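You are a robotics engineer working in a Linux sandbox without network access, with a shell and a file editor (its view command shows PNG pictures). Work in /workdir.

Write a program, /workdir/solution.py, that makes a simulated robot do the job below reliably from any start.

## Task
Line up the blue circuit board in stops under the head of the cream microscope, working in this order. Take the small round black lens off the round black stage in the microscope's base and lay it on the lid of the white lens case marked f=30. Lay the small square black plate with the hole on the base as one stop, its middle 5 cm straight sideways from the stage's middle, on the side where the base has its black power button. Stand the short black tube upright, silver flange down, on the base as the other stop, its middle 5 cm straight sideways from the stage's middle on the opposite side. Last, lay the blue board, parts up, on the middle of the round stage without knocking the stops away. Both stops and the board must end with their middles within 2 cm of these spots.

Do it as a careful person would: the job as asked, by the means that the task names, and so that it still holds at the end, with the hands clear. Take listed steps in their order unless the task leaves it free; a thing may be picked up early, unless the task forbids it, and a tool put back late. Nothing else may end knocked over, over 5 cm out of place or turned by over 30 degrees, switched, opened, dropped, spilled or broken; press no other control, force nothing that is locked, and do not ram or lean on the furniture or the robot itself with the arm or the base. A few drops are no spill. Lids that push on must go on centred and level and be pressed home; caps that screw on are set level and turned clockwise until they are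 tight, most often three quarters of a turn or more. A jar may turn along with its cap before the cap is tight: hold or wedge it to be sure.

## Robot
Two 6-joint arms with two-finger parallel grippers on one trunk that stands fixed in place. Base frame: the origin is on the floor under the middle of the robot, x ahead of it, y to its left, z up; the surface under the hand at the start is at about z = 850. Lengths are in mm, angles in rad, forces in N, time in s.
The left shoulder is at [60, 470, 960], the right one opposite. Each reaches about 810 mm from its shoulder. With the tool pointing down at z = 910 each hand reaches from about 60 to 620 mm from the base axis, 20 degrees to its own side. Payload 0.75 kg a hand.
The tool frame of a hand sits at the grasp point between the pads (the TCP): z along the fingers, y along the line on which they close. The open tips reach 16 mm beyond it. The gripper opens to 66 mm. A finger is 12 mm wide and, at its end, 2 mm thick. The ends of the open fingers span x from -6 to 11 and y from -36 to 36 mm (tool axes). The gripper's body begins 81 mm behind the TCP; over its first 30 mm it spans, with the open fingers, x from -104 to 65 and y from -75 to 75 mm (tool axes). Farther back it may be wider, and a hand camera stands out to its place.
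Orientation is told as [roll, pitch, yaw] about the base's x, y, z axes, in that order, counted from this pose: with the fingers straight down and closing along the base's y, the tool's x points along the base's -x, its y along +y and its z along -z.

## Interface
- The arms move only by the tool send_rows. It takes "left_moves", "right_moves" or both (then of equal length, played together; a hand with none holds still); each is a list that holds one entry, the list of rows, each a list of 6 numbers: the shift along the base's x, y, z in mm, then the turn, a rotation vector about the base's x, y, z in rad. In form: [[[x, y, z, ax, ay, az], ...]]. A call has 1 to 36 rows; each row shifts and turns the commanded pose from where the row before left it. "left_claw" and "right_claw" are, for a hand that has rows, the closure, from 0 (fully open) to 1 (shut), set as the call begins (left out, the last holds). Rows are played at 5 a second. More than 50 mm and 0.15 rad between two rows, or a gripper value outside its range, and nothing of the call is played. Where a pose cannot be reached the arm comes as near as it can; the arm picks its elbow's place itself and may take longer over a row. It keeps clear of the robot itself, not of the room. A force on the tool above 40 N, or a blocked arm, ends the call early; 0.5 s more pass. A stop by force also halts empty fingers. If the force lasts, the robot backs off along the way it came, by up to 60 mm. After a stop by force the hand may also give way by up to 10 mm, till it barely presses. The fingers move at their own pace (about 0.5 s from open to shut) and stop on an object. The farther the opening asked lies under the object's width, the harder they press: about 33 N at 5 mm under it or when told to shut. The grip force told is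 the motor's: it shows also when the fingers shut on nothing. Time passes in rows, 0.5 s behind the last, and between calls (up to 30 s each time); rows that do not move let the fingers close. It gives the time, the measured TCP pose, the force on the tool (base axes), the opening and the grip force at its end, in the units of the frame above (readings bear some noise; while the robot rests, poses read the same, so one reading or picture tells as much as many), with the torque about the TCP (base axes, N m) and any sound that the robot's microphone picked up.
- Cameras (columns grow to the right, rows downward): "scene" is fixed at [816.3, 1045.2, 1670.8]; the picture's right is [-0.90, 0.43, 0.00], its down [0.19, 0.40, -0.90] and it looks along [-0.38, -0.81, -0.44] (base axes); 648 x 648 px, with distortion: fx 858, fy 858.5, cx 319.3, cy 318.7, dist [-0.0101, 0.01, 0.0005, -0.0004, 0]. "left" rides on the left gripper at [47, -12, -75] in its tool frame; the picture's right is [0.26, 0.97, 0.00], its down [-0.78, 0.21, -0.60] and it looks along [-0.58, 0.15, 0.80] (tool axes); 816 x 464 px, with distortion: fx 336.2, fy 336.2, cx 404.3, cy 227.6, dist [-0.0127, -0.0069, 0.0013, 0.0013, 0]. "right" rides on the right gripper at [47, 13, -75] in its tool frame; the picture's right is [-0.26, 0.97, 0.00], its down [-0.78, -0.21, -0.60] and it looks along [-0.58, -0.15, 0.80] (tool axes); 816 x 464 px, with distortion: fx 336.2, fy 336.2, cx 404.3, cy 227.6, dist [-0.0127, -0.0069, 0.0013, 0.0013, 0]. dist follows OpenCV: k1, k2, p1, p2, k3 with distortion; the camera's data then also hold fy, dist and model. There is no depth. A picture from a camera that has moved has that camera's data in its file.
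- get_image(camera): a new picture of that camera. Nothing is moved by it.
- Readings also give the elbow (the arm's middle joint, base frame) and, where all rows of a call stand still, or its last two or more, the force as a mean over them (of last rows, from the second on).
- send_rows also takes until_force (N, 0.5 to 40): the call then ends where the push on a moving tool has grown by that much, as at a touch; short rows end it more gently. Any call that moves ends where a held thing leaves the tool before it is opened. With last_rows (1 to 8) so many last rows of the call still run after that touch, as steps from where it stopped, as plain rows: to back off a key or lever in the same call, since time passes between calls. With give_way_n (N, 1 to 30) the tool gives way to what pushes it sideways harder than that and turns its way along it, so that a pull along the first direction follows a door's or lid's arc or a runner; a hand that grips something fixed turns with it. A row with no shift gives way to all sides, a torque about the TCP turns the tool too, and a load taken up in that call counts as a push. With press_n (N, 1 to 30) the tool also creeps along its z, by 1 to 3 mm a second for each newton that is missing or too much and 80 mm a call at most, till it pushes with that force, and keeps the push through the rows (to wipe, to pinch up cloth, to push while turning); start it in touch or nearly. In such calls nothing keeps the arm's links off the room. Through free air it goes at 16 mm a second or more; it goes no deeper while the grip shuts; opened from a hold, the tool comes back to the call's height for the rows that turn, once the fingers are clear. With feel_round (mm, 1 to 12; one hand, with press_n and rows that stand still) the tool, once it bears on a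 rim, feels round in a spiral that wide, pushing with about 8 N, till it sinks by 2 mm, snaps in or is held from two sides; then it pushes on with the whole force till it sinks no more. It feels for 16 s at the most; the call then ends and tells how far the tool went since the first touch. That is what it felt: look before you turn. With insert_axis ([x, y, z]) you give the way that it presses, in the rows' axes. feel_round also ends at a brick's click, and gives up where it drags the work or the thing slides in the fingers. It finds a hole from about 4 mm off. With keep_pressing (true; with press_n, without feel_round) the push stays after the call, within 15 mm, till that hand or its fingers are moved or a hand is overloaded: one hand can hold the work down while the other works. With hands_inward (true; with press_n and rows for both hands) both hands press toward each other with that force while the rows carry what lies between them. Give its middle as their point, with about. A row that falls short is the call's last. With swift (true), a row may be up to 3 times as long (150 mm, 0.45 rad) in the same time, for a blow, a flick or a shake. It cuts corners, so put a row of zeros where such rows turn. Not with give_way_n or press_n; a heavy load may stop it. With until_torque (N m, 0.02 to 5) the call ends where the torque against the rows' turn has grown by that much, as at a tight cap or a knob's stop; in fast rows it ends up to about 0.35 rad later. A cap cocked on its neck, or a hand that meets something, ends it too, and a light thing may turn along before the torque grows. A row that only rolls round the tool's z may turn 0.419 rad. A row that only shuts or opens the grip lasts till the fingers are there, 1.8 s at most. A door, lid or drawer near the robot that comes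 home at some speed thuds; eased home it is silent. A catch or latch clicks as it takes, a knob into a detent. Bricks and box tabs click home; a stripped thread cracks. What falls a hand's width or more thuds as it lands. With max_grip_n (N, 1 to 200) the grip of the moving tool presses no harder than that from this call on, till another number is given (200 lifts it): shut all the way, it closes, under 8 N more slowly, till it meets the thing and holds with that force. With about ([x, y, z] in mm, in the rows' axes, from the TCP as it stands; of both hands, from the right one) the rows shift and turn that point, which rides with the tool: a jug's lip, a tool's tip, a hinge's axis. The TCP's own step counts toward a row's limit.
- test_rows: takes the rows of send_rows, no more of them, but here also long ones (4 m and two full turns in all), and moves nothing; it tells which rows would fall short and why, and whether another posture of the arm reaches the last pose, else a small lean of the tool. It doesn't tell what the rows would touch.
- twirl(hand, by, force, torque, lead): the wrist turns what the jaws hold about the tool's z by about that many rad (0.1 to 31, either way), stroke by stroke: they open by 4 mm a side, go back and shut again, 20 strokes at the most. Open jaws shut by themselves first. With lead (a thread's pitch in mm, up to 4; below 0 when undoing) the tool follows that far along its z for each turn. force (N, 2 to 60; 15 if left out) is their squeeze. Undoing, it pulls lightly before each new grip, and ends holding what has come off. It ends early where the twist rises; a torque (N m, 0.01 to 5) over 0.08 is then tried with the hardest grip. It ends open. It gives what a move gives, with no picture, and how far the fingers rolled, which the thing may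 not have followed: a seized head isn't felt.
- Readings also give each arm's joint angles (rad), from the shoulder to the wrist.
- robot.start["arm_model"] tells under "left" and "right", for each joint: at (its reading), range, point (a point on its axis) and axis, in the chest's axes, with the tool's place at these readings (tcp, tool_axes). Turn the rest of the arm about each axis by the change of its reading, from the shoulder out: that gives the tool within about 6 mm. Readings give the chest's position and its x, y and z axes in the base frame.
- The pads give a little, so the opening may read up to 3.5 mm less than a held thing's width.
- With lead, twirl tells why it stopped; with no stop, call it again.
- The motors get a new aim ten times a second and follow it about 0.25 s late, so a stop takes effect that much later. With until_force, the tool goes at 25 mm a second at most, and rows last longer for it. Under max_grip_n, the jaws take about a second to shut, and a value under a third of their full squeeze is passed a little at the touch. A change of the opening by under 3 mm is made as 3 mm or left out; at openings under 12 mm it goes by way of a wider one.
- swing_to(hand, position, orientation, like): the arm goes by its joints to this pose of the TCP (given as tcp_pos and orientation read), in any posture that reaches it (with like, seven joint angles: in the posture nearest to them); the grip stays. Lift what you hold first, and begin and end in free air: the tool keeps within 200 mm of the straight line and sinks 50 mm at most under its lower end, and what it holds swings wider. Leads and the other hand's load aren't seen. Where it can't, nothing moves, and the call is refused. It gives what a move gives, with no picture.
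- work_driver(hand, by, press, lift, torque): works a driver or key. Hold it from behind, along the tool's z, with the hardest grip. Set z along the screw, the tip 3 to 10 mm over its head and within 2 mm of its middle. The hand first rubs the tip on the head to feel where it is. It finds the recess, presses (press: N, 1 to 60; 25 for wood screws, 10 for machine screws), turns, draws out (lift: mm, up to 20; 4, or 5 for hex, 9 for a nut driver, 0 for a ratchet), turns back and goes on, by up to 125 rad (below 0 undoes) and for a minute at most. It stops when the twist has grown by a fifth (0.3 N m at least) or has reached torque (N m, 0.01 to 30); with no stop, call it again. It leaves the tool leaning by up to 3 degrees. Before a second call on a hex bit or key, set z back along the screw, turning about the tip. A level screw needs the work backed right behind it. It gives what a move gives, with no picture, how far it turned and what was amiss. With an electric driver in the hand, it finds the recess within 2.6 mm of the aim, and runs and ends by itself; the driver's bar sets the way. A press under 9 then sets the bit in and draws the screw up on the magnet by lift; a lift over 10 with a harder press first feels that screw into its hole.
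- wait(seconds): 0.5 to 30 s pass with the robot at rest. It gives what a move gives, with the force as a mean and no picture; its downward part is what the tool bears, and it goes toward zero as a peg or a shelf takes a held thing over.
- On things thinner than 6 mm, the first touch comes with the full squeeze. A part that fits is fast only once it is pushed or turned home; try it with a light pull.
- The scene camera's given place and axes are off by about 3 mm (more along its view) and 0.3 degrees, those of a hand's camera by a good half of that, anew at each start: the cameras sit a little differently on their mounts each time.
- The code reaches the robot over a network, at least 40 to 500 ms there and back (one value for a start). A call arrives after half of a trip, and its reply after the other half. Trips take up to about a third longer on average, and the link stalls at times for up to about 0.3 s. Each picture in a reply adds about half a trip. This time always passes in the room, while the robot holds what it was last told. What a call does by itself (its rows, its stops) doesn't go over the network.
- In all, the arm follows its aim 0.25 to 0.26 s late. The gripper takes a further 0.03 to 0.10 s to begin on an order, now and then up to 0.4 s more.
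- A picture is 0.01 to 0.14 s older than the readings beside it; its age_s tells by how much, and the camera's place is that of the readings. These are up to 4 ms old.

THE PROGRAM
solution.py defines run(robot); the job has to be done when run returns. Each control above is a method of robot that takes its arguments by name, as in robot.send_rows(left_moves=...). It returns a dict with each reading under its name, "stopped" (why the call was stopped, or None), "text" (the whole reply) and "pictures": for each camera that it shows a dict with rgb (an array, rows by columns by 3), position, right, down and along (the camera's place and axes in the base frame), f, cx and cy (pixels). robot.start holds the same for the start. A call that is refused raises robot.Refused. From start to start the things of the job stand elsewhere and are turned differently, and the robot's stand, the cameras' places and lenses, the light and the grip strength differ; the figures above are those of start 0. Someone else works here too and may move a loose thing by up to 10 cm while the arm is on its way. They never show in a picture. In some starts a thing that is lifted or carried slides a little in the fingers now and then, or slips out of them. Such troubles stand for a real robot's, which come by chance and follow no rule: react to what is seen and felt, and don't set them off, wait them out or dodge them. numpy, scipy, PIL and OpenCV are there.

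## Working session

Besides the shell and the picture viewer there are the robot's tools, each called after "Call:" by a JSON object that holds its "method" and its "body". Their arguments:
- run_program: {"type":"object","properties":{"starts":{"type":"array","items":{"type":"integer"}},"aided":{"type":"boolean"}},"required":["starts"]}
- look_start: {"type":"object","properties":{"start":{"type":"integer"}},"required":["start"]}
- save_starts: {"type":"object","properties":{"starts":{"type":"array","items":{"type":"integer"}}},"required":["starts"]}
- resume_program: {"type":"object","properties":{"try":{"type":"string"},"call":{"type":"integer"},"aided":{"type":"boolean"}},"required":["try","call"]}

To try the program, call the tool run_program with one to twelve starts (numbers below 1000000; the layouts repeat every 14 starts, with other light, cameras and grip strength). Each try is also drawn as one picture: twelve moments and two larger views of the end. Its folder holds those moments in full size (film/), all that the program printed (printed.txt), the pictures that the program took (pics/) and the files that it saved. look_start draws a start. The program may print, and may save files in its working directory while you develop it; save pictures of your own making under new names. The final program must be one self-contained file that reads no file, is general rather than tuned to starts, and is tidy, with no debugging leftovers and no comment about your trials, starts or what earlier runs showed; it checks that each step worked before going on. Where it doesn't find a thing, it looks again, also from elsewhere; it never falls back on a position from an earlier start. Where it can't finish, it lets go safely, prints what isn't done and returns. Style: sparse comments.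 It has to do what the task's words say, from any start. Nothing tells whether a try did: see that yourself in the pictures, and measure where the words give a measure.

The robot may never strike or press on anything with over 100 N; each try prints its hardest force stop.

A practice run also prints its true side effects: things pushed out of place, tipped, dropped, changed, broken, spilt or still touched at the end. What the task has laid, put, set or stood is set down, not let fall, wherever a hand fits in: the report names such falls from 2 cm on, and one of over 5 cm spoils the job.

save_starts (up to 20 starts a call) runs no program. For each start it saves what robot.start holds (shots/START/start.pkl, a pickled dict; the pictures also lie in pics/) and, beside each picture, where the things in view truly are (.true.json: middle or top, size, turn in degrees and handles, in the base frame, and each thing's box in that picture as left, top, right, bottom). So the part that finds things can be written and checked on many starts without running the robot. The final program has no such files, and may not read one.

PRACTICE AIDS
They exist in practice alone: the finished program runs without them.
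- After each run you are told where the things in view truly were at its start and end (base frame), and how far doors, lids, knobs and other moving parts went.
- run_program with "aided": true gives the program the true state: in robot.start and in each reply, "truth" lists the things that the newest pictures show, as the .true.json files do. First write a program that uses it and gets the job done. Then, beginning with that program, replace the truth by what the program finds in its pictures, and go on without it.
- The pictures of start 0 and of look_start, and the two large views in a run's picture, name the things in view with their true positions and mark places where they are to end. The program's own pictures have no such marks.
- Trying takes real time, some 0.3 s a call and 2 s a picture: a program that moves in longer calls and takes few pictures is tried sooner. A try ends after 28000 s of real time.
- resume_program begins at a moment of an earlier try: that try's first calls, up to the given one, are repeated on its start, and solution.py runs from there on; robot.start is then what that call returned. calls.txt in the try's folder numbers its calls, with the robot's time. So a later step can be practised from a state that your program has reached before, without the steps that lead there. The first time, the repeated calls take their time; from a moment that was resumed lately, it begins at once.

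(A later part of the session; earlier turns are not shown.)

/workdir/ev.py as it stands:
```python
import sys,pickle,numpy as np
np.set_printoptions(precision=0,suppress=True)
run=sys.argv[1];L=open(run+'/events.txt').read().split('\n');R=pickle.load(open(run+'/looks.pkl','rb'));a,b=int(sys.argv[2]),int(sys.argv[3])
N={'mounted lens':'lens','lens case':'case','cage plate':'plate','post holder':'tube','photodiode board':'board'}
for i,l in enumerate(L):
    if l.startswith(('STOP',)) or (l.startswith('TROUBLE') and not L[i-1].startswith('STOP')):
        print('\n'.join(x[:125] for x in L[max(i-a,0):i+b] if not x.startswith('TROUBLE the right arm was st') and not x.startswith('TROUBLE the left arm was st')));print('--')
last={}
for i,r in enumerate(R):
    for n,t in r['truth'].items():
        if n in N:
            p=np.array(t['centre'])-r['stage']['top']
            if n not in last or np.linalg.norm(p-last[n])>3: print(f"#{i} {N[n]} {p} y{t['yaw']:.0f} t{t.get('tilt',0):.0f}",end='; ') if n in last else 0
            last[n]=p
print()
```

Call:
{"method": "run_program", "body": {"starts": [140,141,142,143,144,145,146,147,148,149,150,151], "aided": true}}

```text
start 140: the program ran to its end; ended at 233 s after 104 calls; force stops 0; side effects: none; picture: runs/016_start140/film.png
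truly, at the start (base frame, mm): mounted lens middle [550.0, -300.0, 918.0], turned 180.0 degrees; lens case middle [511.0, -108.0, 861.0], turned 86.0 degrees; cage plate middle [290.0, -236.0, 854.0], turned -12.0 degrees; microscope stage top [550.0, -300.0, 912.0], turned -90.0 degrees; post holder middle [319.0, -307.0, 869.0], turned -65.0 degrees; photodiode board middle [371.0, -537.0, 858.0], turned 180.0 degrees; microscope head middle [576.0, -300.0, 1120.0], slid to 23.8 (shut 0.0, open 24.0); microscope zoom knob middle [600.0, -253.0, 1110.0], turned to 0.0 degrees (shut 0.0, open 120.0); stereo microscope middle [580.0, -300.0, 1016.0], turned -90.0 degrees
truly, at the end (base frame, mm): mounted lens middle [509.0, -108.0, 878.0], turned -180.0 degrees; lens case middle [511.0, -108.0, 861.0], turned 86.0 degrees; cage plate middle [553.0, -249.0, 916.0], turned 0.0 degrees; microscope stage top [550.0, -300.0, 912.0], turned -90.0 degrees; post holder middle [555.0, -355.0, 931.0], turned -27.0 degrees; photodiode board middle [550.0, -301.0, 920.0], turned -176.0 degrees; microscope head middle [576.0, -300.0, 1120.0], slid to 23.8 (shut 0.0, open 24.0); microscope zoom knob middle [600.0, -253.0, 1110.0], turned to 0.0 degrees (shut 0.0, open 120.0)
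truly, parts that move: microscope head slides from 0 (shut) to 24 (open) mm: 23.8 at the start, 23.8 to 23.8 on the way, 23.8 at the end; microscope zoom knob turns from 0 (shut) to 120 (open) degrees: 0 at the start, 0 to 0 on the way, 0 at the end; microscope focus knob turns from 0 (shut) to 300 (open) degrees: 297.3 at the start, 297.2 to 297.3 on the way, 297.2 at the end; stereo microscope power button slides from 0 (shut) to 2 (open) mm: -0 at the start, -0 to -0 on the way, -0 at the end; fusion splicer power button slides from 0 (shut) to 2 (open) mm: -0 at the start, -0 to -0 on the way, -0 at the end
The lens is on its case and the board lies between the stops.
calls 104 looks 27 t 233 cpu 12 miss 0 bad 0

start 141: the program ran to its end; ended at 240 s after 104 calls; force stops 0; side effects: none; picture: runs/016_start141/film.png
truly, at the start (base frame, mm): mounted lens middle [600.0, -350.0, 918.0], turned 180.0 degrees; lens case middle [394.0, -130.0, 861.0], turned 35.0 degrees; cage plate middle [449.0, -302.0, 854.0], turned 24.0 degrees; microscope stage top [600.0, -350.0, 912.0], turned -90.0 degrees; post holder middle [520.0, -492.0, 869.0], turned -173.0 degrees; photodiode board middle [428.0, -569.0, 858.0], turned 180.0 degrees; stereo microscope power button middle [497.0, -280.0, 878.0], slid to -0.0 (shut 0.0, open 2.0); microscope head middle [626.0, -350.0, 1120.0], slid to 23.8 (shut 0.0, open 24.0); microscope zoom knob middle [650.0, -303.0, 1110.0], turned to 0.0 degrees (shut 0.0, open 120.0); stereo microscope middle [630.0, -350.0, 1016.0], turned -90.0 degrees; microscope focus knob middle [730.0, -388.0, 1000.0], turned to 297.3 degrees (shut 0.0, open 300.0); fibre holder middle [640.0, -610.0, 858.0], turned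 180.0 degrees
truly, at the end (base frame, mm): mounted lens middle [395.0, -127.0, 878.0], turned 176.0 degrees; lens case middle [394.0, -130.0, 861.0], turned 35.0 degrees; cage plate middle [601.0, -300.0, 916.0], turned 90.0 degrees; microscope stage top [600.0, -350.0, 912.0], turned -90.0 degrees; post holder middle [594.0, -404.0, 931.0], turned -161.0 degrees; photodiode board middle [598.0, -352.0, 920.0], turned 177.0 degrees; microscope head middle [626.0, -350.0, 1120.0], slid to 23.8 (shut 0.0, open 24.0); stereo microscope power button middle [497.0, -280.0, 878.0], slid to -0.0 (shut 0.0, open 2.0); microscope zoom knob middle [650.0, -303.0, 1110.0], turned to 0.0 degrees (shut 0.0, open 120.0)
truly, parts that move: stereo microscope power button slides from 0 (shut) to 2 (open) mm: -0 at the start, -0 to -0 on the way, -0 at the end; microscope head slides from 0 (shut) to 24 (open) mm: 23.8 at the start, 23.8 to 23.8 on the way, 23.8 at the end; microscope zoom knob turns from 0 (shut) to 120 (open) degrees: 0 at the start, 0 to 0 on the way, 0 at the end; microscope focus knob turns from 0 (shut) to 300 (open) degrees: 297.3 at the start, 297.3 to 297.3 on the way, 297.3 at the end; fusion splicer power button slides from 0 (shut) to 2 (open) mm: -0 at the start, -0 to -0 on the way, -0 at the end
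The lens is on its case and the board lies between the stops.
calls 104 looks 26 t 240 cpu 12 miss 0 bad 0

start 142: the program ran to its end; ended at 277 s after 109 calls; force stops 0; side effects: none; picture: runs/016_start142/film.png
truly, at the start (base frame, mm): mounted lens middle [500.0, -550.0, 918.0], turned -180.0 degrees; lens case middle [423.0, -307.0, 861.0], turned 154.0 degrees; cage plate middle [427.0, -408.0, 854.0], turned 36.0 degrees; microscope stage top [500.0, -550.0, 912.0], turned -90.0 degrees; post holder middle [301.0, -746.0, 869.0], turned 148.0 degrees; photodiode board middle [278.0, -822.0, 858.0], turned -180.0 degrees; microscope head middle [526.0, -550.0, 1120.0], slid to 23.8 (shut 0.0, open 24.0); microscope zoom knob middle [550.0, -502.0, 1110.0], turned to 0.0 degrees (shut 0.0, open 120.0); stereo microscope power button middle [397.0, -480.0, 878.0], slid to -0.0 (shut 0.0, open 2.0); stereo microscope middle [530.0, -550.0, 1016.0], turned -90.0 degrees; parts box middle [575.0, -340.0, 864.0], turned -92.0 degrees; hand power meter power button middle [752.0, -385.0, 1191.0], slid to -0.0 (shut 0.0, open 2.0); plastic wrapping film middle [397.0, -132.0, 853.0], its own corners [[509.0, 0.0, 858.0], [270.0, -25.0, 850.0], [307.0, -264.0, 856.0], [496.0, -244.0, 850.0]], 92% lying open
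truly, at the end (base frame, mm): mounted lens middle [419.0, -308.0, 878.0], turned -54.0 degrees; lens case middle [423.0, -307.0, 861.0], turned 154.0 degrees; cage plate middle [497.0, -497.0, 916.0], turned 0.0 degrees; microscope stage top [500.0, -550.0, 912.0], turned -90.0 degrees; post holder middle [496.0, -602.0, 931.0], turned 180.0 degrees; photodiode board middle [498.0, -550.0, 920.0], turned -178.0 degrees; microscope head middle [526.0, -550.0, 1120.0], slid to 23.8 (shut 0.0, open 24.0); stereo microscope power button middle [397.0, -480.0, 878.0], slid to -0.0 (shut 0.0, open 2.0); microscope zoom knob middle [550.0, -502.0, 1110.0], turned to 0.0 degrees (shut 0.0, open 120.0); stereo microscope middle [530.0, -550.0, 1016.0], turned -90.0 degrees
truly, parts that move: microscope head slides from 0 (shut) to 24 (open) mm: 23.8 at the start, 23.8 to 23.8 on the way, 23.8 at the end; microscope zoom knob turns from 0 (shut) to 120 (open) degrees: 0 at the start, 0 to 0 on the way, 0 at the end; stereo microscope power button slides from 0 (shut) to 2 (open) mm: -0 at the start, -0 to -0 on the way, -0 at the end; hand power meter power button slides from 0 (shut) to 2 (open) mm: -0 at the start, -0 to -0 on the way, -0 at the end; microscope focus knob turns from 0 (shut) to 300 (open) degrees: 297.3 at the start, 297.3 to 297.3 on the way, 297.3 at the end
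The lens is on its case and the board lies between the stops.
calls 109 looks 30 t 277 cpu 19 miss 0 bad 0

start 143: the program ran to its end; ended at 208 s after 101 calls; force stops 0; side effects: none; picture: runs/016_start143/film.png
truly, at the start (base frame, mm): mounted lens middle [550.0, -100.0, 918.0], turned -180.0 degrees; lens case middle [499.0, 66.0, 861.0], turned 71.0 degrees; cage plate middle [349.0, 95.0, 854.0], turned 147.0 degrees; microscope stage top [550.0, -100.0, 912.0], turned -90.0 degrees; post holder middle [361.0, -83.0, 869.0], turned -58.0 degrees; photodiode board middle [379.0, -359.0, 858.0], turned -180.0 degrees; stereo microscope power button middle [447.0, -30.0, 878.0], slid to -0.0 (shut 0.0, open 2.0); microscope head middle [576.0, -100.0, 1120.0], slid to 23.8 (shut 0.0, open 24.0); plastic wrapping film middle [447.0, 318.0, 853.0], its own corners [[559.0, 450.0, 858.0], [320.0, 425.0, 850.0], [357.0, 186.0, 856.0], [546.0, 206.0, 850.0]], 92% lying open; stereo microscope middle [580.0, -100.0, 1016.0], turned -90.0 degrees; parts box middle [625.0, 110.0, 864.0], turned -92.0 degrees; microscope focus knob middle [680.0, -137.0, 1000.0], turned to 297.3 degrees (shut 0.0, open 300.0); fibre holder middle [590.0, -360.0, 858.0], turned 180.0 degrees
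truly, at the end (base frame, mm): lens case middle [499.0, 66.0, 861.0], turned 71.0 degrees; cage plate middle [551.0, -48.0, 916.0], turned 90.0 degrees; microscope stage top [550.0, -100.0, 912.0], turned -90.0 degrees; post holder middle [556.0, -154.0, 931.0], turned -27.0 degrees; photodiode board middle [548.0, -100.0, 920.0], turned 180.0 degrees; plastic wrapping film middle [447.0, 318.0, 853.0], its own corners [[559.0, 450.0, 858.0], [320.0, 425.0, 850.0], [357.0, 186.0, 856.0], [546.0, 206.0, 850.0]], 92% lying open; fusion splicer power button middle [563.0, -640.0, 958.0], slid to -0.0 (shut 0.0, open 2.0)
truly, parts that move: stereo microscope power button slides from 0 (shut) to 2 (open) mm: -0 at the start, -0 to -0 on the way, -0 at the end; microscope head slides from 0 (shut) to 24 (open) mm: 23.8 at the start, 23.8 to 23.8 on the way, 23.8 at the end; microscope focus knob turns from 0 (shut) to 300 (open) degrees: 297.3 at the start, 297.2 to 297.3 on the way, 297.2 at the end; fusion splicer power button slides from 0 (shut) to 2 (open) mm: -0 at the start, -0 to -0 on the way, -0 at the end; hand power meter power button slides from 0 (shut) to 2 (open) mm: -0 at the start, -0 to -0 on the way, -0 at the end
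The lens is on its case and the board lies between the stops.
calls 101 looks 25 t 208 cpu 11 miss 0 bad 0

start 144: the program ran to its end; ended at 593 s after 213 calls; force stops 1, the hardest at 40 N; side effects: post holder tipped; picture: runs/016_start144/film.png
truly, at the start (base frame, mm): mounted lens middle [550.0, 100.0, 918.0], turned 180.0 degrees; lens case middle [481.0, 334.0, 861.0], turned -133.0 degrees; cage plate middle [359.0, 90.0, 854.0], turned -142.0 degrees; microscope stage top [550.0, 100.0, 912.0], turned -90.0 degrees; post holder middle [283.0, 122.0, 869.0], turned 159.0 degrees; photodiode board middle [450.0, -46.0, 858.0], turned 180.0 degrees; stereo microscope power button middle [447.0, 170.0, 878.0], slid to -0.0 (shut 0.0, open 2.0); microscope head middle [576.0, 100.0, 1120.0], slid to 23.8 (shut 0.0, open 24.0); microscope zoom knob middle [600.0, 147.0, 1110.0], turned to 0.0 degrees (shut 0.0, open 120.0); stereo microscope middle [580.0, 100.0, 1016.0], turned -90.0 degrees; parts box middle [625.0, 310.0, 864.0], turned -92.0 degrees; plastic wrapping film middle [447.0, 518.0, 853.0], its own corners [[559.0, 650.0, 858.0], [321.0, 625.0, 850.0], [357.0, 386.0, 856.0], [546.0, 406.0, 850.0]], 92% lying open; fibre holder middle [590.0, -160.0, 858.0], turned 180.0 degrees; microscope focus knob middle [680.0, 62.0, 1000.0], turned to 297.3 degrees (shut 0.0, open 300.0); fibre holder middle [590.0, -270.0, 858.0], turned 180.0 degrees; cleaning swab middle [699.0, 340.0, 856.0], turned -91.0 degrees
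truly, at the end (base frame, mm): mounted lens middle [482.0, 334.0, 878.0], turned 177.0 degrees; lens case middle [481.0, 334.0, 861.0], turned -133.0 degrees; cage plate middle [548.0, 154.0, 916.0], turned 180.0 degrees; microscope stage top [550.0, 100.0, 912.0], turned -90.0 degrees; post holder middle [571.0, 51.0, 925.0], turned 9.0 degrees; photodiode board middle [549.0, 103.0, 920.0], turned -179.0 degrees; plastic wrapping film middle [447.0, 518.0, 853.0], its own corners [[559.0, 650.0, 858.0], [321.0, 625.0, 850.0], [357.0, 386.0, 856.0], [546.0, 406.0, 850.0]], 92% lying open; fusion splicer power button middle [563.0, -440.0, 958.0], slid to -0.0 (shut 0.0, open 2.0); splicer wind cover middle [603.0, -570.0, 986.0], turned to -0.0 degrees (shut 0.0, open 100.0); fusion splicer splice button middle [563.0, -655.0, 958.0], slid to -0.0 (shut 0.0, open 2.0); fusion splicer heat button middle [563.0, -700.0, 958.0], slid to -0.0 (shut 0.0, open 2.0)
truly, parts that move: stereo microscope power button slides from 0 (shut) to 2 (open) mm: -0 at the start, -0 to -0 on the way, -0 at the end; microscope head slides from 0 (shut) to 24 (open) mm: 23.8 at the start, 23.8 to 23.8 on the way, 23.8 at the end; microscope zoom knob turns from 0 (shut) to 120 (open) degrees: 0 at the start, 0 to 0 on the way, 0 at the end; microscope focus knob turns from 0 (shut) to 300 (open) degrees: 297.3 at the start, 297 to 297.3 on the way, 297 at the end; fusion splicer power button slides from 0 (shut) to 2 (open) mm: -0 at the start, -0 to -0 on the way, -0 at the end; splicer wind cover turns from 0 (shut) to 100 (open) degrees: -0 at the start, -0 to -0 on the way, -0 at the end; fusion splicer splice button slides from 0 (shut) to 2 (open) mm: -0 at the start, -0 to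 -0 on the way, -0 at the end; fusion splicer heat button slides from 0 (shut) to 2 (open) mm: -0 at the start, -0 to -0 on the way, -0 at the end
Trying again: the left arm was stopped: stopped in row 5 (left hand): the force on the tool passed its limit at 40 N (the readings are from after the stop); the commanded pose is now the measured one
Trying again: the left arm was stopped: stopped in row 7 (left hand): the held thing left the tool; the commanded pose is now the measured one
Trying again: the fingers did not close on the tube
Did not find all that is needed to move the tube.
Not done: the tube is not in its place.
calls 213 looks 67 t 593 cpu 43 miss 0 bad 5

start 145: the program ran to its end; ended at 250 s after 105 calls; force stops 0; side effects: none; picture: runs/016_start145/film.png
truly, at the start (base frame, mm): mounted lens middle [600.0, -250.0, 918.0], turned -180.0 degrees; lens case middle [431.0, -37.0, 861.0], turned -30.0 degrees; cage plate middle [442.0, -169.0, 854.0], turned -86.0 degrees; microscope stage top [600.0, -250.0, 912.0], turned -90.0 degrees; post holder middle [398.0, -302.0, 869.0], turned 86.0 degrees; photodiode board middle [467.0, -549.0, 858.0], turned -180.0 degrees; microscope head middle [626.0, -250.0, 1120.0], slid to 23.8 (shut 0.0, open 24.0); stereo microscope power button middle [497.0, -180.0, 878.0], slid to -0.0 (shut 0.0, open 2.0); microscope zoom knob middle [650.0, -202.0, 1110.0], turned to 0.0 degrees (shut 0.0, open 120.0); stereo microscope middle [630.0, -250.0, 1016.0], turned -90.0 degrees
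truly, at the end (base frame, mm): mounted lens middle [431.0, -37.0, 878.0], turned -180.0 degrees; lens case middle [431.0, -37.0, 861.0], turned -30.0 degrees; cage plate middle [600.0, -198.0, 916.0], turned -90.0 degrees; microscope stage top [600.0, -250.0, 912.0], turned -90.0 degrees; post holder middle [603.0, -302.0, 931.0], turned 4.0 degrees; photodiode board middle [597.0, -249.0, 920.0], turned -176.0 degrees; microscope head middle [626.0, -250.0, 1120.0], slid to 23.8 (shut 0.0, open 24.0)
truly, parts that move: microscope head slides from 0 (shut) to 24 (open) mm: 23.8 at the start, 23.8 to 23.8 on the way, 23.8 at the end; stereo microscope power button slides from 0 (shut) to 2 (open) mm: -0 at the start, -0 to -0 on the way, -0 at the end; microscope zoom knob turns from 0 (shut) to 120 (open) degrees: 0 at the start, 0 to 0 on the way, 0 at the end; microscope focus knob turns from 0 (shut) to 300 (open) degrees: 297.3 at the start, 297.2 to 297.3 on the way, 297.2 at the end; fusion splicer power button slides from 0 (shut) to 2 (open) mm: -0 at the start, -0 to -0 on the way, -0 at the end; splicer wind cover turns from 0 (shut) to 100 (open) degrees: -0 at the start, -0 to -0 on the way, -0 at the end
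The lens is on its case and the board lies between the stops.
calls 105 looks 28 t 249 cpu 17 miss 0 bad 0

start 146: the program ran to its end; ended at 292 s after 121 calls; force stops 0; side effects: none; picture: runs/016_start146/film.png
truly, at the start (base frame, mm): mounted lens middle [700.0, -550.0, 918.0], turned -180.0 degrees; lens case middle [531.0, -434.0, 861.0], turned -107.0 degrees; cage plate middle [453.0, -372.0, 854.0], turned 110.0 degrees; microscope stage top [700.0, -550.0, 912.0], turned -90.0 degrees; post holder middle [462.0, -524.0, 869.0], turned 113.0 degrees; photodiode board middle [463.0, -718.0, 858.0], turned -180.0 degrees
truly, at the end (base frame, mm): mounted lens middle [530.0, -433.0, 878.0], turned 175.0 degrees; lens case middle [531.0, -434.0, 861.0], turned -107.0 degrees; cage plate middle [698.0, -499.0, 916.0], turned 170.0 degrees; microscope stage top [700.0, -550.0, 912.0], turned -90.0 degrees; post holder middle [703.0, -601.0, 931.0], turned 1.0 degrees; photodiode board middle [699.0, -550.0, 920.0], turned -179.0 degrees
truly, parts that move: stereo microscope power button slides from 0 (shut) to 2 (open) mm: -0 at the start, -0 to -0 on the way, -0 at the end; microscope head slides from 0 (shut) to 24 (open) mm: 23.8 at the start, 23.8 to 23.8 on the way, 23.8 at the end; microscope zoom knob turns from 0 (shut) to 120 (open) degrees: 0 at the start, 0 to 0 on the way, 0 at the end
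Trying again: the right arm was stopped: stopped in row 10 (right hand): the held thing left the tool; the commanded pose is now the measured one
The lens is on its case and the board lies between the stops.
calls 121 looks 28 t 292 cpu 16 miss 0 bad 0

start 147: the program ran to its end; ended at 321 s after 122 calls; force stops 0; side effects: none; picture: runs/016_start147/film.png
truly, at the start (base frame, mm): mounted lens middle [550.0, 0.0, 918.0], turned -180.0 degrees; lens case middle [298.0, 231.0, 861.0], turned -89.0 degrees; cage plate middle [319.0, 14.0, 854.0], turned -173.0 degrees; microscope stage top [550.0, 0.0, 912.0], turned -90.0 degrees; post holder middle [304.0, -74.0, 869.0], turned 65.0 degrees; photodiode board middle [496.0, -172.0, 858.0], turned -180.0 degrees; stereo microscope power button middle [447.0, 70.0, 878.0], slid to -0.0 (shut 0.0, open 2.0); microscope head middle [576.0, 0.0, 1120.0], slid to 23.8 (shut 0.0, open 24.0); stereo microscope middle [580.0, 0.0, 1016.0], turned -90.0 degrees; fibre holder middle [590.0, -260.0, 858.0], turned 180.0 degrees; microscope focus knob middle [680.0, -37.0, 1000.0], turned to 297.3 degrees (shut 0.0, open 300.0); fibre holder middle [590.0, -370.0, 858.0], turned 180.0 degrees; parts box middle [625.0, 210.0, 864.0], turned -92.0 degrees; plastic wrapping film middle [447.0, 418.0, 853.0], its own corners [[559.0, 550.0, 858.0], [320.0, 525.0, 850.0], [357.0, 286.0, 856.0], [546.0, 306.0, 850.0]], 92% lying open
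truly, at the end (base frame, mm): mounted lens middle [299.0, 232.0, 878.0], turned -179.0 degrees; lens case middle [298.0, 231.0, 861.0], turned -89.0 degrees; cage plate middle [550.0, 51.0, 916.0], turned 180.0 degrees; microscope stage top [550.0, 0.0, 912.0], turned -90.0 degrees; post holder middle [554.0, -49.0, 931.0], turned 23.0 degrees; photodiode board middle [549.0, -2.0, 920.0], turned -179.0 degrees; plastic wrapping film middle [447.0, 418.0, 853.0], its own corners [[559.0, 550.0, 858.0], [320.0, 525.0, 850.0], [357.0, 286.0, 856.0], [546.0, 306.0, 850.0]], 92% lying open; fusion splicer power button middle [563.0, -540.0, 958.0], slid to -0.0 (shut 0.0, open 2.0)
truly, parts that move: stereo microscope power button slides from 0 (shut) to 2 (open) mm: -0 at the start, -0 to -0 on the way, -0 at the end; microscope head slides from 0 (shut) to 24 (open) mm: 23.8 at the start, 23.8 to 23.8 on the way, 23.8 at the end; microscope focus knob turns from 0 (shut) to 300 (open) degrees: 297.3 at the start, 297.2 to 297.3 on the way, 297.2 at the end; fusion splicer power button slides from 0 (shut) to 2 (open) mm: -0 at the start, -0 to -0 on the way, -0 at the end
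The lens is on its case and the board lies between the stops.
calls 122 looks 32 t 320 cpu 16 miss 0 bad 0

start 148: the program ran to its end; ended at 340 s after 148 calls; force stops 0; side effects: none; picture: runs/016_start148/film.png
truly, at the start (base frame, mm): mounted lens middle [600.0, -450.0, 918.0], turned 180.0 degrees; lens case middle [338.0, -219.0, 861.0], turned 160.0 degrees; cage plate middle [371.0, -470.0, 854.0], turned -82.0 degrees; microscope stage top [600.0, -450.0, 912.0], turned -90.0 degrees; post holder middle [401.0, -537.0, 869.0], turned -134.0 degrees; photodiode board middle [456.0, -705.0, 858.0], turned 180.0 degrees; stereo microscope power button middle [497.0, -380.0, 878.0], slid to -0.0 (shut 0.0, open 2.0); microscope head middle [626.0, -450.0, 1120.0], slid to 23.8 (shut 0.0, open 24.0); microscope zoom knob middle [650.0, -403.0, 1110.0], turned to 0.0 degrees (shut 0.0, open 120.0); stereo microscope middle [630.0, -450.0, 1016.0], turned -90.0 degrees; microscope focus knob middle [730.0, -488.0, 1000.0], turned to 297.3 degrees (shut 0.0, open 300.0)
truly, at the end (base frame, mm): mounted lens middle [338.0, -218.0, 878.0], turned -176.0 degrees; lens case middle [338.0, -219.0, 861.0], turned 160.0 degrees; cage plate middle [599.0, -399.0, 916.0], turned 0.0 degrees; microscope stage top [600.0, -450.0, 912.0], turned -90.0 degrees; post holder middle [596.0, -505.0, 931.0], turned -130.0 degrees; photodiode board middle [600.0, -449.0, 920.0], turned -180.0 degrees; stereo microscope power button middle [497.0, -380.0, 878.0], slid to -0.0 (shut 0.0, open 2.0); microscope head middle [626.0, -450.0, 1120.0], slid to 23.8 (shut 0.0, open 24.0); microscope zoom knob middle [650.0, -403.0, 1110.0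], turned to 0.0 degrees (shut 0.0, open 120.0)
truly, parts that move: stereo microscope power button slides from 0 (shut) to 2 (open) mm: -0 at the start, -0 to -0 on the way, -0 at the end; microscope head slides from 0 (shut) to 24 (open) mm: 23.8 at the start, 23.8 to 23.8 on the way, 23.8 at the end; microscope zoom knob turns from 0 (shut) to 120 (open) degrees: 0 at the start, 0 to 0 on the way, 0 at the end; microscope focus knob turns from 0 (shut) to 300 (open) degrees: 297.3 at the start, 297.2 to 297.3 on the way, 297.2 at the end; hand power meter power button slides from 0 (shut) to 2 (open) mm: -0 at the start, -0 to -0 on the way, -0 at the end
Trying again: the right arm was stopped: stopped in row 9 (right hand): the held thing left the tool; the commanded pose is now the measured one
Trying again: the right arm was stopped: stopped in row 14 (right hand): the held thing left the tool; the commanded pose is now the measured one
Trying again: the right arm was stopped: stopped in row 9 (right hand): the held thing left the tool; the commanded pose is now the measured one
The lens is on its case and the board lies between the stops.
calls 148 looks 36 t 340 cpu 19 miss 0 bad 0

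start 149: the program ran to its end; ended at 342 s after 118 calls; force stops 0; side effects: none; picture: runs/016_start149/film.png
truly, at the start (base frame, mm): mounted lens middle [550.0, 0.0, 918.0], turned -180.0 degrees; lens case middle [433.0, 187.0, 861.0], turned 56.0 degrees; cage plate middle [328.0, 71.0, 854.0], turned -78.0 degrees; microscope stage top [550.0, 0.0, 912.0], turned -90.0 degrees; post holder middle [368.0, -171.0, 869.0], turned 24.0 degrees; photodiode board middle [469.0, -169.0, 858.0], turned -180.0 degrees; stereo microscope power button middle [447.0, 70.0, 878.0], slid to -0.0 (shut 0.0, open 2.0); microscope head middle [576.0, 0.0, 1120.0], slid to 23.8 (shut 0.0, open 24.0); stereo microscope middle [580.0, 0.0, 1016.0], turned -90.0 degrees; plastic wrapping film middle [447.0, 418.0, 853.0], its own corners [[559.0, 550.0, 858.0], [320.0, 525.0, 850.0], [357.0, 286.0, 856.0], [546.0, 306.0, 850.0]], 92% lying open; parts box middle [625.0, 210.0, 864.0], turned -92.0 degrees; fibre holder middle [590.0, -260.0, 858.0], turned 180.0 degrees; microscope focus knob middle [680.0, -37.0, 1000.0], turned to 297.3 degrees (shut 0.0, open 300.0)
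truly, at the end (base frame, mm): mounted lens middle [431.0, 189.0, 878.0], turned 179.0 degrees; lens case middle [433.0, 187.0, 861.0], turned 56.0 degrees; cage plate middle [549.0, 52.0, 916.0], turned -90.0 degrees; microscope stage top [550.0, 0.0, 912.0], turned -90.0 degrees; post holder middle [554.0, -52.0, 931.0], turned 9.0 degrees; photodiode board middle [550.0, -1.0, 920.0], turned 180.0 degrees; plastic wrapping film middle [447.0, 418.0, 853.0], its own corners [[559.0, 550.0, 858.0], [320.0, 525.0, 850.0], [357.0, 286.0, 856.0], [546.0, 306.0, 850.0]], 92% lying open; fusion splicer power button middle [563.0, -540.0, 958.0], slid to -0.0 (shut 0.0, open 2.0)
truly, parts that move: stereo microscope power button slides from 0 (shut) to 2 (open) mm: -0 at the start, -0 to -0 on the way, -0 at the end; microscope head slides from 0 (shut) to 24 (open) mm: 23.8 at the start, 23.8 to 23.8 on the way, 23.8 at the end; microscope focus knob turns from 0 (shut) to 300 (open) degrees: 297.3 at the start, 297.2 to 297.3 on the way, 297.2 at the end; splicer wind cover turns from 0 (shut) to 100 (open) degrees: -0 at the start, -0 to -0 on the way, -0 at the end; hand power meter power button slides from 0 (shut) to 2 (open) mm: -0 at the start, -0 to -0 on the way, -0 at the end; fusion splicer power button slides from 0 (shut) to 2 (open) mm: -0 at the start, -0 to -0 on the way, -0 at the end
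The lens is on its case and the board lies between the stops.
calls 118 looks 30 t 342 cpu 16 miss 0 bad 0

start 150: the program ran to its end; ended at 362 s after 148 calls; force stops 0; side effects: none; picture: runs/016_start150/film.png
truly, at the start (base frame, mm): mounted lens middle [600.0, 150.0, 918.0], turned -180.0 degrees; lens case middle [402.0, 347.0, 861.0], turned -7.0 degrees; cage plate middle [455.0, 64.0, 854.0], turned 49.0 degrees; microscope stage top [600.0, 150.0, 912.0], turned -90.0 degrees; post holder middle [548.0, 17.0, 869.0], turned -64.0 degrees; photodiode board middle [559.0, -83.0, 858.0], turned -180.0 degrees; stereo microscope power button middle [497.0, 220.0, 878.0], slid to -0.0 (shut 0.0, open 2.0); microscope head middle [626.0, 150.0, 1120.0], slid to 23.8 (shut 0.0, open 24.0); microscope zoom knob middle [650.0, 198.0, 1110.0], turned to 0.0 degrees (shut 0.0, open 120.0); fibre holder middle [640.0, -110.0, 858.0], turned 180.0 degrees; stereo microscope middle [630.0, 150.0, 1016.0], turned -90.0 degrees
truly, at the end (base frame, mm): mounted lens middle [400.0, 347.0, 878.0], turned -180.0 degrees; lens case middle [402.0, 347.0, 861.0], turned -7.0 degrees; cage plate middle [599.0, 201.0, 916.0], turned 90.0 degrees; microscope stage top [600.0, 150.0, 912.0], turned -90.0 degrees; post holder middle [602.0, 96.0, 931.0], turned -46.0 degrees; photodiode board middle [600.0, 152.0, 920.0], turned -180.0 degrees; plastic wrapping film middle [497.0, 568.0, 853.0], its own corners [[609.0, 700.0, 858.0], [370.0, 675.0, 850.0], [407.0, 436.0, 856.0], [596.0, 456.0, 850.0]], 92% lying open; fusion splicer power button middle [613.0, -390.0, 958.0], slid to -0.0 (shut 0.0, open 2.0)
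truly, parts that move: stereo microscope power button slides from 0 (shut) to 2 (open) mm: -0 at the start, -0 to -0 on the way, -0 at the end; microscope head slides from 0 (shut) to 24 (open) mm: 23.8 at the start, 23.8 to 24 on the way, 24 at the end; microscope zoom knob turns from 0 (shut) to 120 (open) degrees: 0 at the start, 0 to 0 on the way, 0 at the end; fusion splicer power button slides from 0 (shut) to 2 (open) mm: -0 at the start, -0 to -0 on the way, -0 at the end; fusion splicer splice button slides from 0 (shut) to 2 (open) mm: -0 at the start, -0 to -0 on the way, -0 at the end; microscope focus knob turns from 0 (shut) to 300 (open) degrees: 297.3 at the start, 297.2 to 300 on the way, 300 at the end
The lens is on its case and the board lies between the stops.
calls 148 looks 36 t 362 cpu 21 miss 0 bad 0

start 151: the program ran to its end; ended at 321 s after 117 calls; force stops 0; side effects: none; picture: runs/016_start151/film.png
truly, at the start (base frame, mm): mounted lens middle [500.0, -50.0, 918.0], turned 180.0 degrees; lens case middle [274.0, 87.0, 861.0], turned 149.0 degrees; cage plate middle [323.0, -32.0, 854.0], turned -14.0 degrees; microscope stage top [500.0, -50.0, 912.0], turned -90.0 degrees; post holder middle [255.0, -6.0, 869.0], turned 85.0 degrees; photodiode board middle [316.0, -193.0, 858.0], turned 180.0 degrees; stereo microscope power button middle [397.0, 20.0, 878.0], slid to -0.0 (shut 0.0, open 2.0); microscope head middle [526.0, -50.0, 1120.0], slid to 23.8 (shut 0.0, open 24.0); stereo microscope middle [530.0, -50.0, 1016.0], turned -90.0 degrees; microscope focus knob middle [630.0, -88.0, 1000.0], turned to 297.3 degrees (shut 0.0, open 300.0); parts box middle [575.0, 160.0, 864.0], turned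 -92.0 degrees; plastic wrapping film middle [397.0, 368.0, 853.0], its own corners [[509.0, 500.0, 858.0], [271.0, 475.0, 850.0], [307.0, 236.0, 856.0], [496.0, 256.0, 850.0]], 92% lying open; fibre holder middle [540.0, -310.0, 858.0], turned 180.0 degrees; fibre holder middle [540.0, -420.0, 858.0], turned 180.0 degrees
truly, at the end (base frame, mm): mounted lens middle [274.0, 86.0, 878.0], turned 179.0 degrees; lens case middle [274.0, 87.0, 861.0], turned 149.0 degrees; cage plate middle [500.0, 1.0, 916.0], turned -5.0 degrees; microscope stage top [500.0, -50.0, 912.0], turned -90.0 degrees; post holder middle [504.0, -99.0, 931.0], turned 25.0 degrees; photodiode board middle [501.0, -52.0, 920.0], turned -180.0 degrees; plastic wrapping film middle [397.0, 368.0, 853.0], its own corners [[509.0, 500.0, 858.0], [271.0, 475.0, 850.0], [307.0, 236.0, 856.0], [496.0, 256.0, 850.0]], 92% lying open; fusion splicer power button middle [513.0, -590.0, 958.0], slid to -0.0 (shut 0.0, open 2.0); fibre holder middle [540.0, -420.0, 858.0], turned 180.0 degrees; splicer wind cover middle [553.0, -720.0, 986.0], turned to -0.0 degrees (shut 0.0, open 100.0); fibre holder middle [540.0, -310.0, 858.0], turned 180.0 degrees
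truly, parts that move: stereo microscope power button slides from 0 (shut) to 2 (open) mm: -0 at the start, -0 to -0 on the way, -0 at the end; microscope head slides from 0 (shut) to 24 (open) mm: 23.8 at the start, 23.8 to 23.8 on the way, 23.8 at the end; microscope focus knob turns from 0 (shut) to 300 (open) degrees: 297.3 at the start, 297.3 to 297.3 on the way, 297.3 at the end; fusion splicer power button slides from 0 (shut) to 2 (open) mm: -0 at the start, -0 to -0 on the way, -0 at the end; splicer wind cover turns from 0 (shut) to 100 (open) degrees: -0 at the start, -0 to -0 on the way, -0 at the end; hand power meter power button slides from 0 (shut) to 2 (open) mm: -0 at the start, -0 to -0 on the way, -0 at the end
The lens is on its case and the board lies between the stops.
calls 117 looks 33 t 321 cpu 22 miss 0 bad 1
```

```bash
cd /workdir && python3 ev.py runs/016_start144 14 12
```

```text
 look 21 call 68 l cam [-303.   55.   99.] grid  w 66.0 | tube0.9 | unsure  btn0.0
  grip 69 58 -> 58.0 0.1
  go 70 t198 pace 10 miss [ 0.6 -0.3 -0.3] [ 0.1  0.1 -0.2 -0.4 -0.1  0.4] F [-6. 12.  4.] bend 2.08 w 58.0
 look 22 call 71 l cam [-285.   44.   55.] grid  w 58.0 | tube1.3 | unsure  btn0.0
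  go 72 t202 pace 4 miss [ 0.3 -1.2  1.4] [-0.1 -0.  -0.1  0.2  0.1 -0.3] F [-0. -3.  6.] bend 2.09 w 58.0
  go 73 t204 pace 4 miss [-0.2 -0.  -0.9] [-0.1  0.2 -0.   0.   0.2 -0.2] F [ 0. -3.  6.] bend 2.10 w 58.0
  grip 74 0 -> 24.4 32.9
  go 75 t208 pace 10 miss [-0.2  0.2 -1. ] [-0.1  0.2  0.2  0.8  0.1 -0.7] F [ -1.   0. -11.] bend 2.09 w 24.4
  go 76 t213 pace 18 miss [-0.5 -0.9  2. ] [-0.1 -0.1 -0.2 -0.1  0.1  0.3] F [-12.  18.  -1.] bend 1.14 w 23.2
 look 23 call 77 l cam [-99. -37. 131.] grid stage w 23.2 | late1.5 | unsure  btn0.0
  go 78 t217 pace 10 miss [-1.8 -4.8 13.1] [-0.5 -1.1  0.   0.8 -0.5 -0.3] F [-18.  16.   6.] bend 0.91 w 23.2
  go 79 t219 pace 4 miss [-0.3 -4.6 13.1] [-0.3 -0.7 -0.7  0.2 -0.1 -0.1] F [-16.  14.   9.] bend 0.91 w 23.2
  go 80 t222 pace 4 miss [-0.1 -4.5 13. ] [-0.3 -0.8 -0.5  0.7 -0.3 -0.2] F [  4. -12.  21.] bend 0.91 w 23.2
  go 81 t224 pace 4 miss [ 0.  -4.1 12.9] [-0.3 -0.8 -0.3  0.7 -0.4  0.1] F [ 2. -9. 25.] bend 0.91 w 23.2
STOP 82 stopped in row 5 (left hand): the force on the tool passed its limit at 40 N (the readings are from after the stop); 
  grip 83 0 -> 23.2 33.3
  go 84 t230 pace 18 miss [-0.1 -6.  10.8] [-0.6 -0.3 -0.9  1.1  0.2 -0.3] F [ 14. -21.  -3.] bend 1.14 w 23.2
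 look 24 call 85 l cam [-102.  -42.  139.] grid stage w 23.2 | late1.8 | unsure  btn0.0
  go 86 t234 pace 10 miss [-0.9 -3.3 12.8] [-0.2 -1.  -0.2 -0.1 -0.2  0.1] F [-17.  20.  -2.] bend 0.91 w 23.2
  go 87 t237 pace 4 miss [-0.8 -3.6 12.6] [-0.4 -1.  -0.   0.8 -0.4 -0.4] F [  4. -11.  13.] bend 0.91 w 23.2
  go 88 t239 pace 4 miss [-0.9 -3.2 12.6] [-0.3 -1.1  0.2  0.8 -0.6 -0.2] F [ 12. -22.  18.] bend 0.91 w 23.2
  go 89 t242 pace 4 miss [-0.4 -2.6 12.7] [-0.2 -0.9 -0.4  0.   0.1  0.1] F [-13.  11.  12.] bend 0.91 w 23.2
STOP 90 stopped in row 7 (left hand): the held thing left the tool; the commanded pose is now the measured one 
  grip 91 0 -> 10.6 33.1
--
 look 23 call 77 l cam [-99. -37. 131.] grid stage w 23.2 | late1.5 | unsure  btn0.0
  go 78 t217 pace 10 miss [-1.8 -4.8 13.1] [-0.5 -1.1  0.   0.8 -0.5 -0.3] F [-18.  16.   6.] bend 0.91 w 23.2
  go 79 t219 pace 4 miss [-0.3 -4.6 13.1] [-0.3 -0.7 -0.7  0.2 -0.1 -0.1] F [-16.  14.   9.] bend 0.91 w 23.2
  go 80 t222 pace 4 miss [-0.1 -4.5 13. ] [-0.3 -0.8 -0.5  0.7 -0.3 -0.2] F [  4. -12.  21.] bend 0.91 w 23.2
  go 81 t224 pace 4 miss [ 0.  -4.1 12.9] [-0.3 -0.8 -0.3  0.7 -0.4  0.1] F [ 2. -9. 25.] bend 0.91 w 23.2
STOP 82 stopped in row 5 (left hand): the force on the tool passed its limit at 40 N (the readings are from after the stop); 
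  grip 83 0 -> 23.2 33.3
  go 84 t230 pace 18 miss [-0.1 -6.  10.8] [-0.6 -0.3 -0.9  1.1  0.2 -0.3] F [ 14. -21.  -3.] bend 1.14 w 23.2
 look 24 call 85 l cam [-102.  -42.  139.] grid stage w 23.2 | late1.8 | unsure  btn0.0
  go 86 t234 pace 10 miss [-0.9 -3.3 12.8] [-0.2 -1.  -0.2 -0.1 -0.2  0.1] F [-17.  20.  -2.] bend 0.91 w 23.2
  go 87 t237 pace 4 miss [-0.8 -3.6 12.6] [-0.4 -1.  -0.   0.8 -0.4 -0.4] F [  4. -11.  13.] bend 0.91 w 23.2
  go 88 t239 pace 4 miss [-0.9 -3.2 12.6] [-0.3 -1.1  0.2  0.8 -0.6 -0.2] F [ 12. -22.  18.] bend 0.91 w 23.2
  go 89 t242 pace 4 miss [-0.4 -2.6 12.7] [-0.2 -0.9 -0.4  0.   0.1  0.1] F [-13.  11.  12.] bend 0.91 w 23.2
STOP 90 stopped in row 7 (left hand): the held thing left the tool; the commanded pose is now the measured one 
  grip 91 0 -> 10.6 33.1
  grip 92 58 -> 57.7 0.0
  go 93 t252 pace 10 miss [ 1.3 -6.5 16.8] [-0.4 -0.3 -2.   0.2  0.7  0.6] F [ 14. -20.   0.] bend 1.16 w 57.7
  grip 94 66.0 -> 65.8 0.2
  go 95 t257 pace 30 miss [ 1.  -3.6 15.3] [-0.1 -0.5 -1.5  0.1 -0.3  0.3] F [ 11. -16.   6.] bend 1.35 w 65.8
 look 25 call 96 l cam [-159.   61.  299.] grid stage w 65.8 |  | unsure tube? btn0.0
  go 97 t267 pace 30 miss [-1.4 -7.5 13.8] [-6.6  5.2 -6.1  4.   8.3 -5.7] F [10. -2. 11.] bend 1.60 w 65.8
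  go 99 t276 pace 30 miss [ 0.3  2.  -0.6] [ 0.2  0.1  0.5 -1.4 -1.   0.9] F [ -6. -10.  -3.] bend 1.24 w 66.0
 look 26 call 100 r cam [-141. -165.  267.] grid stage w 66.0 |  | unsure tube? btn0.0
  go 101 t280 pace 30 miss [ 0.6  0.7 -0.5] [-0.   0.3 -0.4 -0.   0.2 -0.1] F [ -6. -19.  -4.] bend 0.77 w 66.0
--
PLAN tube left m12.0 tilt 52 az 5>-10 [-13.2 -31.6   0. ] > [  0. -52.   0.]
  go 132 t368 pace 30 miss [-4.1  3.9  1. ] [-0.1 -1.   1.3  0.   0.3 -1.1] F [ 1. -3.  6.] bend 0.98 w 65.8
 look 42 call 133 l cam [-77. -20. 160.] grid  w 65.8 | oard1.4 late1.3 tube!! [ -8. -30.   0.] e[-9.8 -7.   9. ] y8 | unsure
  grip 134 58 -> 57.7 0.1
  go 135 t375 pace 10 miss [-1.8  2.4 -2.8] [-0.1 -0.2  0.9  0.4  0.1 -1.1] F [ 1. -0.  6.] bend 0.93 w 57.7
  go 136 t377 pace 4 miss [ 0.7 -1.3  1. ] [-0.1  0.1 -0.1  0.4 -0.2 -0.2] F [-15.  21.  -1.] bend 0.93 w 57.7
 look 43 call 137 l cam [-56. -24. 115.] grid  w 57.7 | late1.0 tube!! [ -8. -29.   0.] e[-9.6 -6.2  9. ] y10 | unsure  btn0.
  go 138 t380 pace 4 miss [-1.   1.  -0.3] [-0.  -0.2  0.3 -0.1  0.1 -0.1] F [-15.  20.   0.] bend 0.86 w 57.7
  go 139 t382 pace 4 miss [-0.4  1.5 -0.3] [ 0.  -0.2  0.3  0.   0.1 -0. ] F [ 3. -4.  6.] bend 0.87 w 57.7
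  go 140 t384 pace 4 miss [ 1.1 -0.5 -1.3] [ 0.   0.3 -0.2  0.3 -0.1 -0.2] F [-3.  4.  2.] bend 0.87 w 57.7
  go 141 t386 pace 4 miss [0.  1.3 2.6] [ 0.1 -0.5  0.5  0.2 -0.2 -0.2] F [ 16. -21.  -5.] bend 0.87 w 57.7
  go 142 t388 pace 4 miss [-2.2 -0.9 -1.4] [-0.2  0.1  0.  -0.1  0.3  0. ] F [-15.  22.  -0.] bend 0.87 w 57.7
  go 143 t390 pace 4 miss [ 1.3 -1.4  1.3] [ 0.1 -0.  -0.1  0.2 -0.5  0.1] F [-3.  2. -8.] bend 0.87 w 57.7
  grip 144 0 -> 6.9 33.3
TROUBLE the fingers did not close on the tube
  grip 145 58 -> 58.2 0.0
  go 146 t399 pace 10 miss [-2.9 -0.9 -1.4] [-0.3  0.1 -0.1 -0.2  0.4 -0.8] F [ 13. -22.  -3.] bend 1.07 w 58.2
  grip 147 66.0 -> 66.0 0.0
  go 148 t404 pace 30 miss [-4.   2.1  0.1] [-0.4 -0.4  0.3 -0.3  0.6 -1.5] F [  6. -18.   6.] bend 1.32 w 66.0
 look 44 call 149 l cam [-255.   27.  283.] grid  w 66.0 | tube!! [ -2. -53.   0.] e[-18.8  -2.8   9. ] y1 | unsure  btn1.0
PLAN board left m9.4 tilt 43 az -15>-15 [-100.2 -147.4  -62. ] > [0. 0. 0.]
  go 150 t409 pace 30 miss [-1.4  6.  -1.3] [ 0.2 -1.4  2.9  0.8 -1.6 -3.3] F [-9. 20. -0.] bend 1.01 w 66.0
 look 45 call 151 l cam [-167. -115.   92.] grid  w 66.0 | oard1.6 | unsure  btn1.0
  grip 152 34 -> 34.0 0.0
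  go 153 t415 pace 10 miss [-0.9  1.   1.7] [ 0.1 -0.7  0.9 -0.1 -0.7 -1.1] F [-11.  20.   2.] bend 0.97 w 34.0
 look 46 call 154 l cam [-147. -126.   52.] grid  w 34.0 | oard1.6 | unsure  btn1.0
--
#8 lens [-74. -48.   6.] y179 t0; #13 lens [-146.  246.   31.] y177 t1; #14 lens [-68. 233. -22.] y178 t0; #15 lens [-68. 234. -34.] y177 t0; #18 plate [-71.  53.  27.] y180 t0; #19 plate [-8. 51. 16.] y-180 t0; #20 plate [-2. 54.  4.] y180 t0; #23 tube [-84. -50.  27.] y-156 t57; #24 tube [-84. -55.  35.] y-156 t58; #25 tube [  6. -21.  13.] y26 t97; #44 tube [ 21. -49.  13.] y9 t97; #47 board [-71.   4.  32.] y-178 t2; #48 board [-7.  0. 22.] y-180 t0; #49 board [-1.  3.  8.] y-179 t0; 
```

View /workdir/runs/016_start144/film.png

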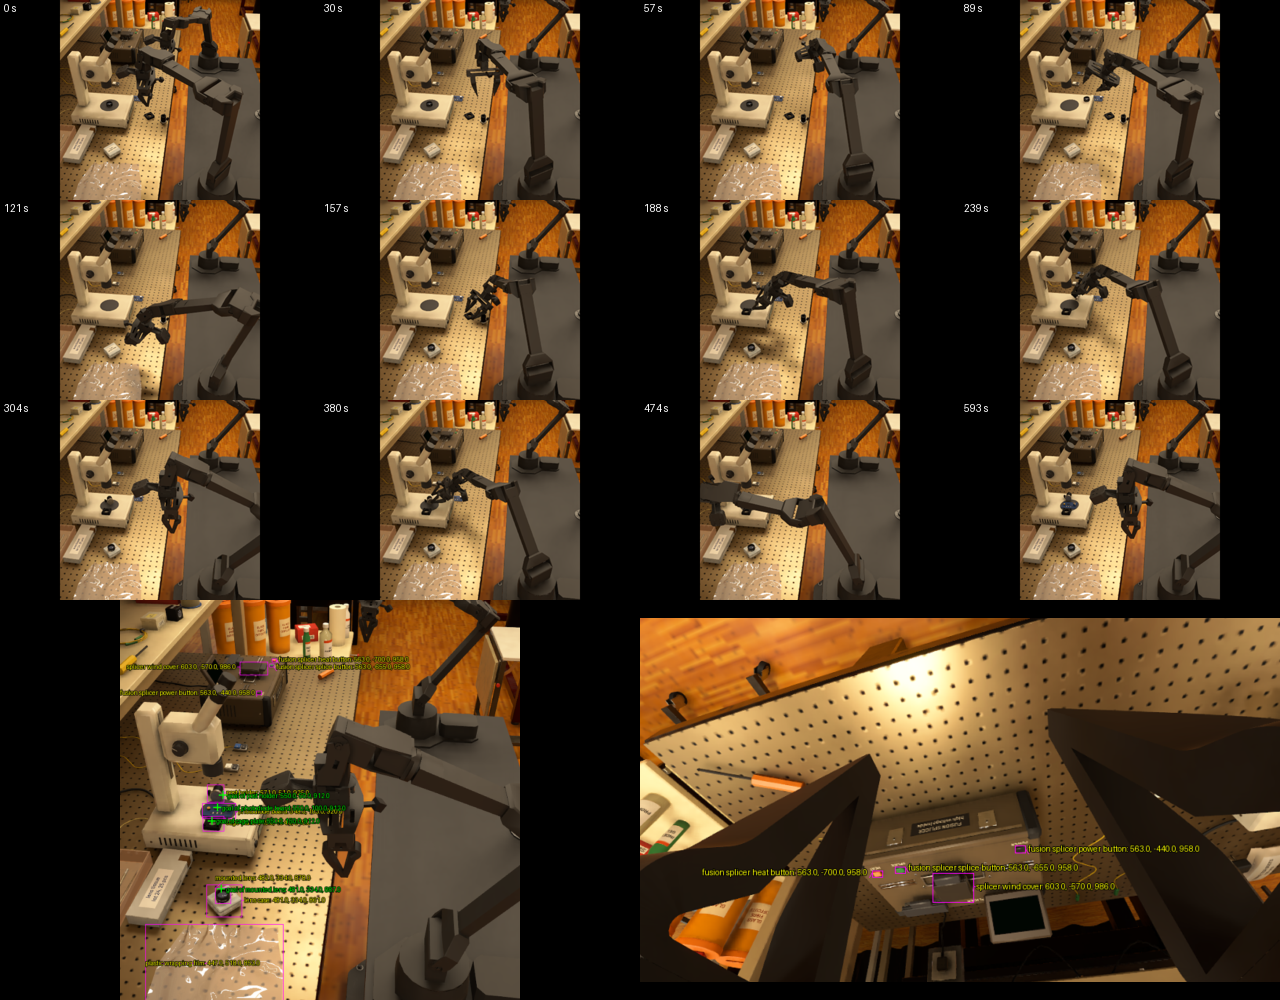

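```bash
cd /workdir && cat lk.py | head -30; python3 lk.py runs/016_start144 2 0.8 22 23 24 42; sed -n 70,80p runs/016_start144/calls.txt | cut -c1-200; grep -n "PLAN tube" runs/016_start144/events.txt
```

```text
import sys,pickle,cv2,numpy as np
from lib import *
from dev import mont,gam
def views(run):
    for r in pickle.load(open(f'{run}/looks.pkl','rb')):
        p=dict(r['pic']);p['rgb']=cv2.imdecode(p['rgb'],1);v=View(p);v.hide_hand(r['mount'],r['width'],r.get('load',NOTHING));v.place,v.axes=r['place'],r['axes'];yield r,v
if __name__=='__main__':
    idx=[int(a) for a in sys.argv[4:]];ims=[]
    for i,(r,v) in enumerate(views(sys.argv[1])):
        if idx and i not in idx: continue
        im=gam(v.rgb[...,::-1].astype(np.uint8),.7).copy();cv2.putText(im,str(i),(5,25),0,.9,(0,255,0),2);ims.append(im)
    cv2.imwrite('v/a.png',mont(ims,int(sys.argv[2]),float(sys.argv[3])))
70 198.1 s send_rows
71 198.4 s get_image
72 201.6 s send_rows
73 203.6 s send_rows
74 205.8 s send_rows
75 208.1 s send_rows
76 213.2 s send_rows
77 213.5 s get_image
78 216.9 s send_rows
79 219.3 s send_rows
80 221.8 s send_rows
68:PLAN tube left m10.7 tilt 46 az -25>-5 [-262.8   19.8  -62. ] > [  0. -52.   0.]
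135:PLAN tube left m12.0 tilt 52 az 5>-10 [-13.2 -31.6   0. ] > [  0. -52.   0.]
```

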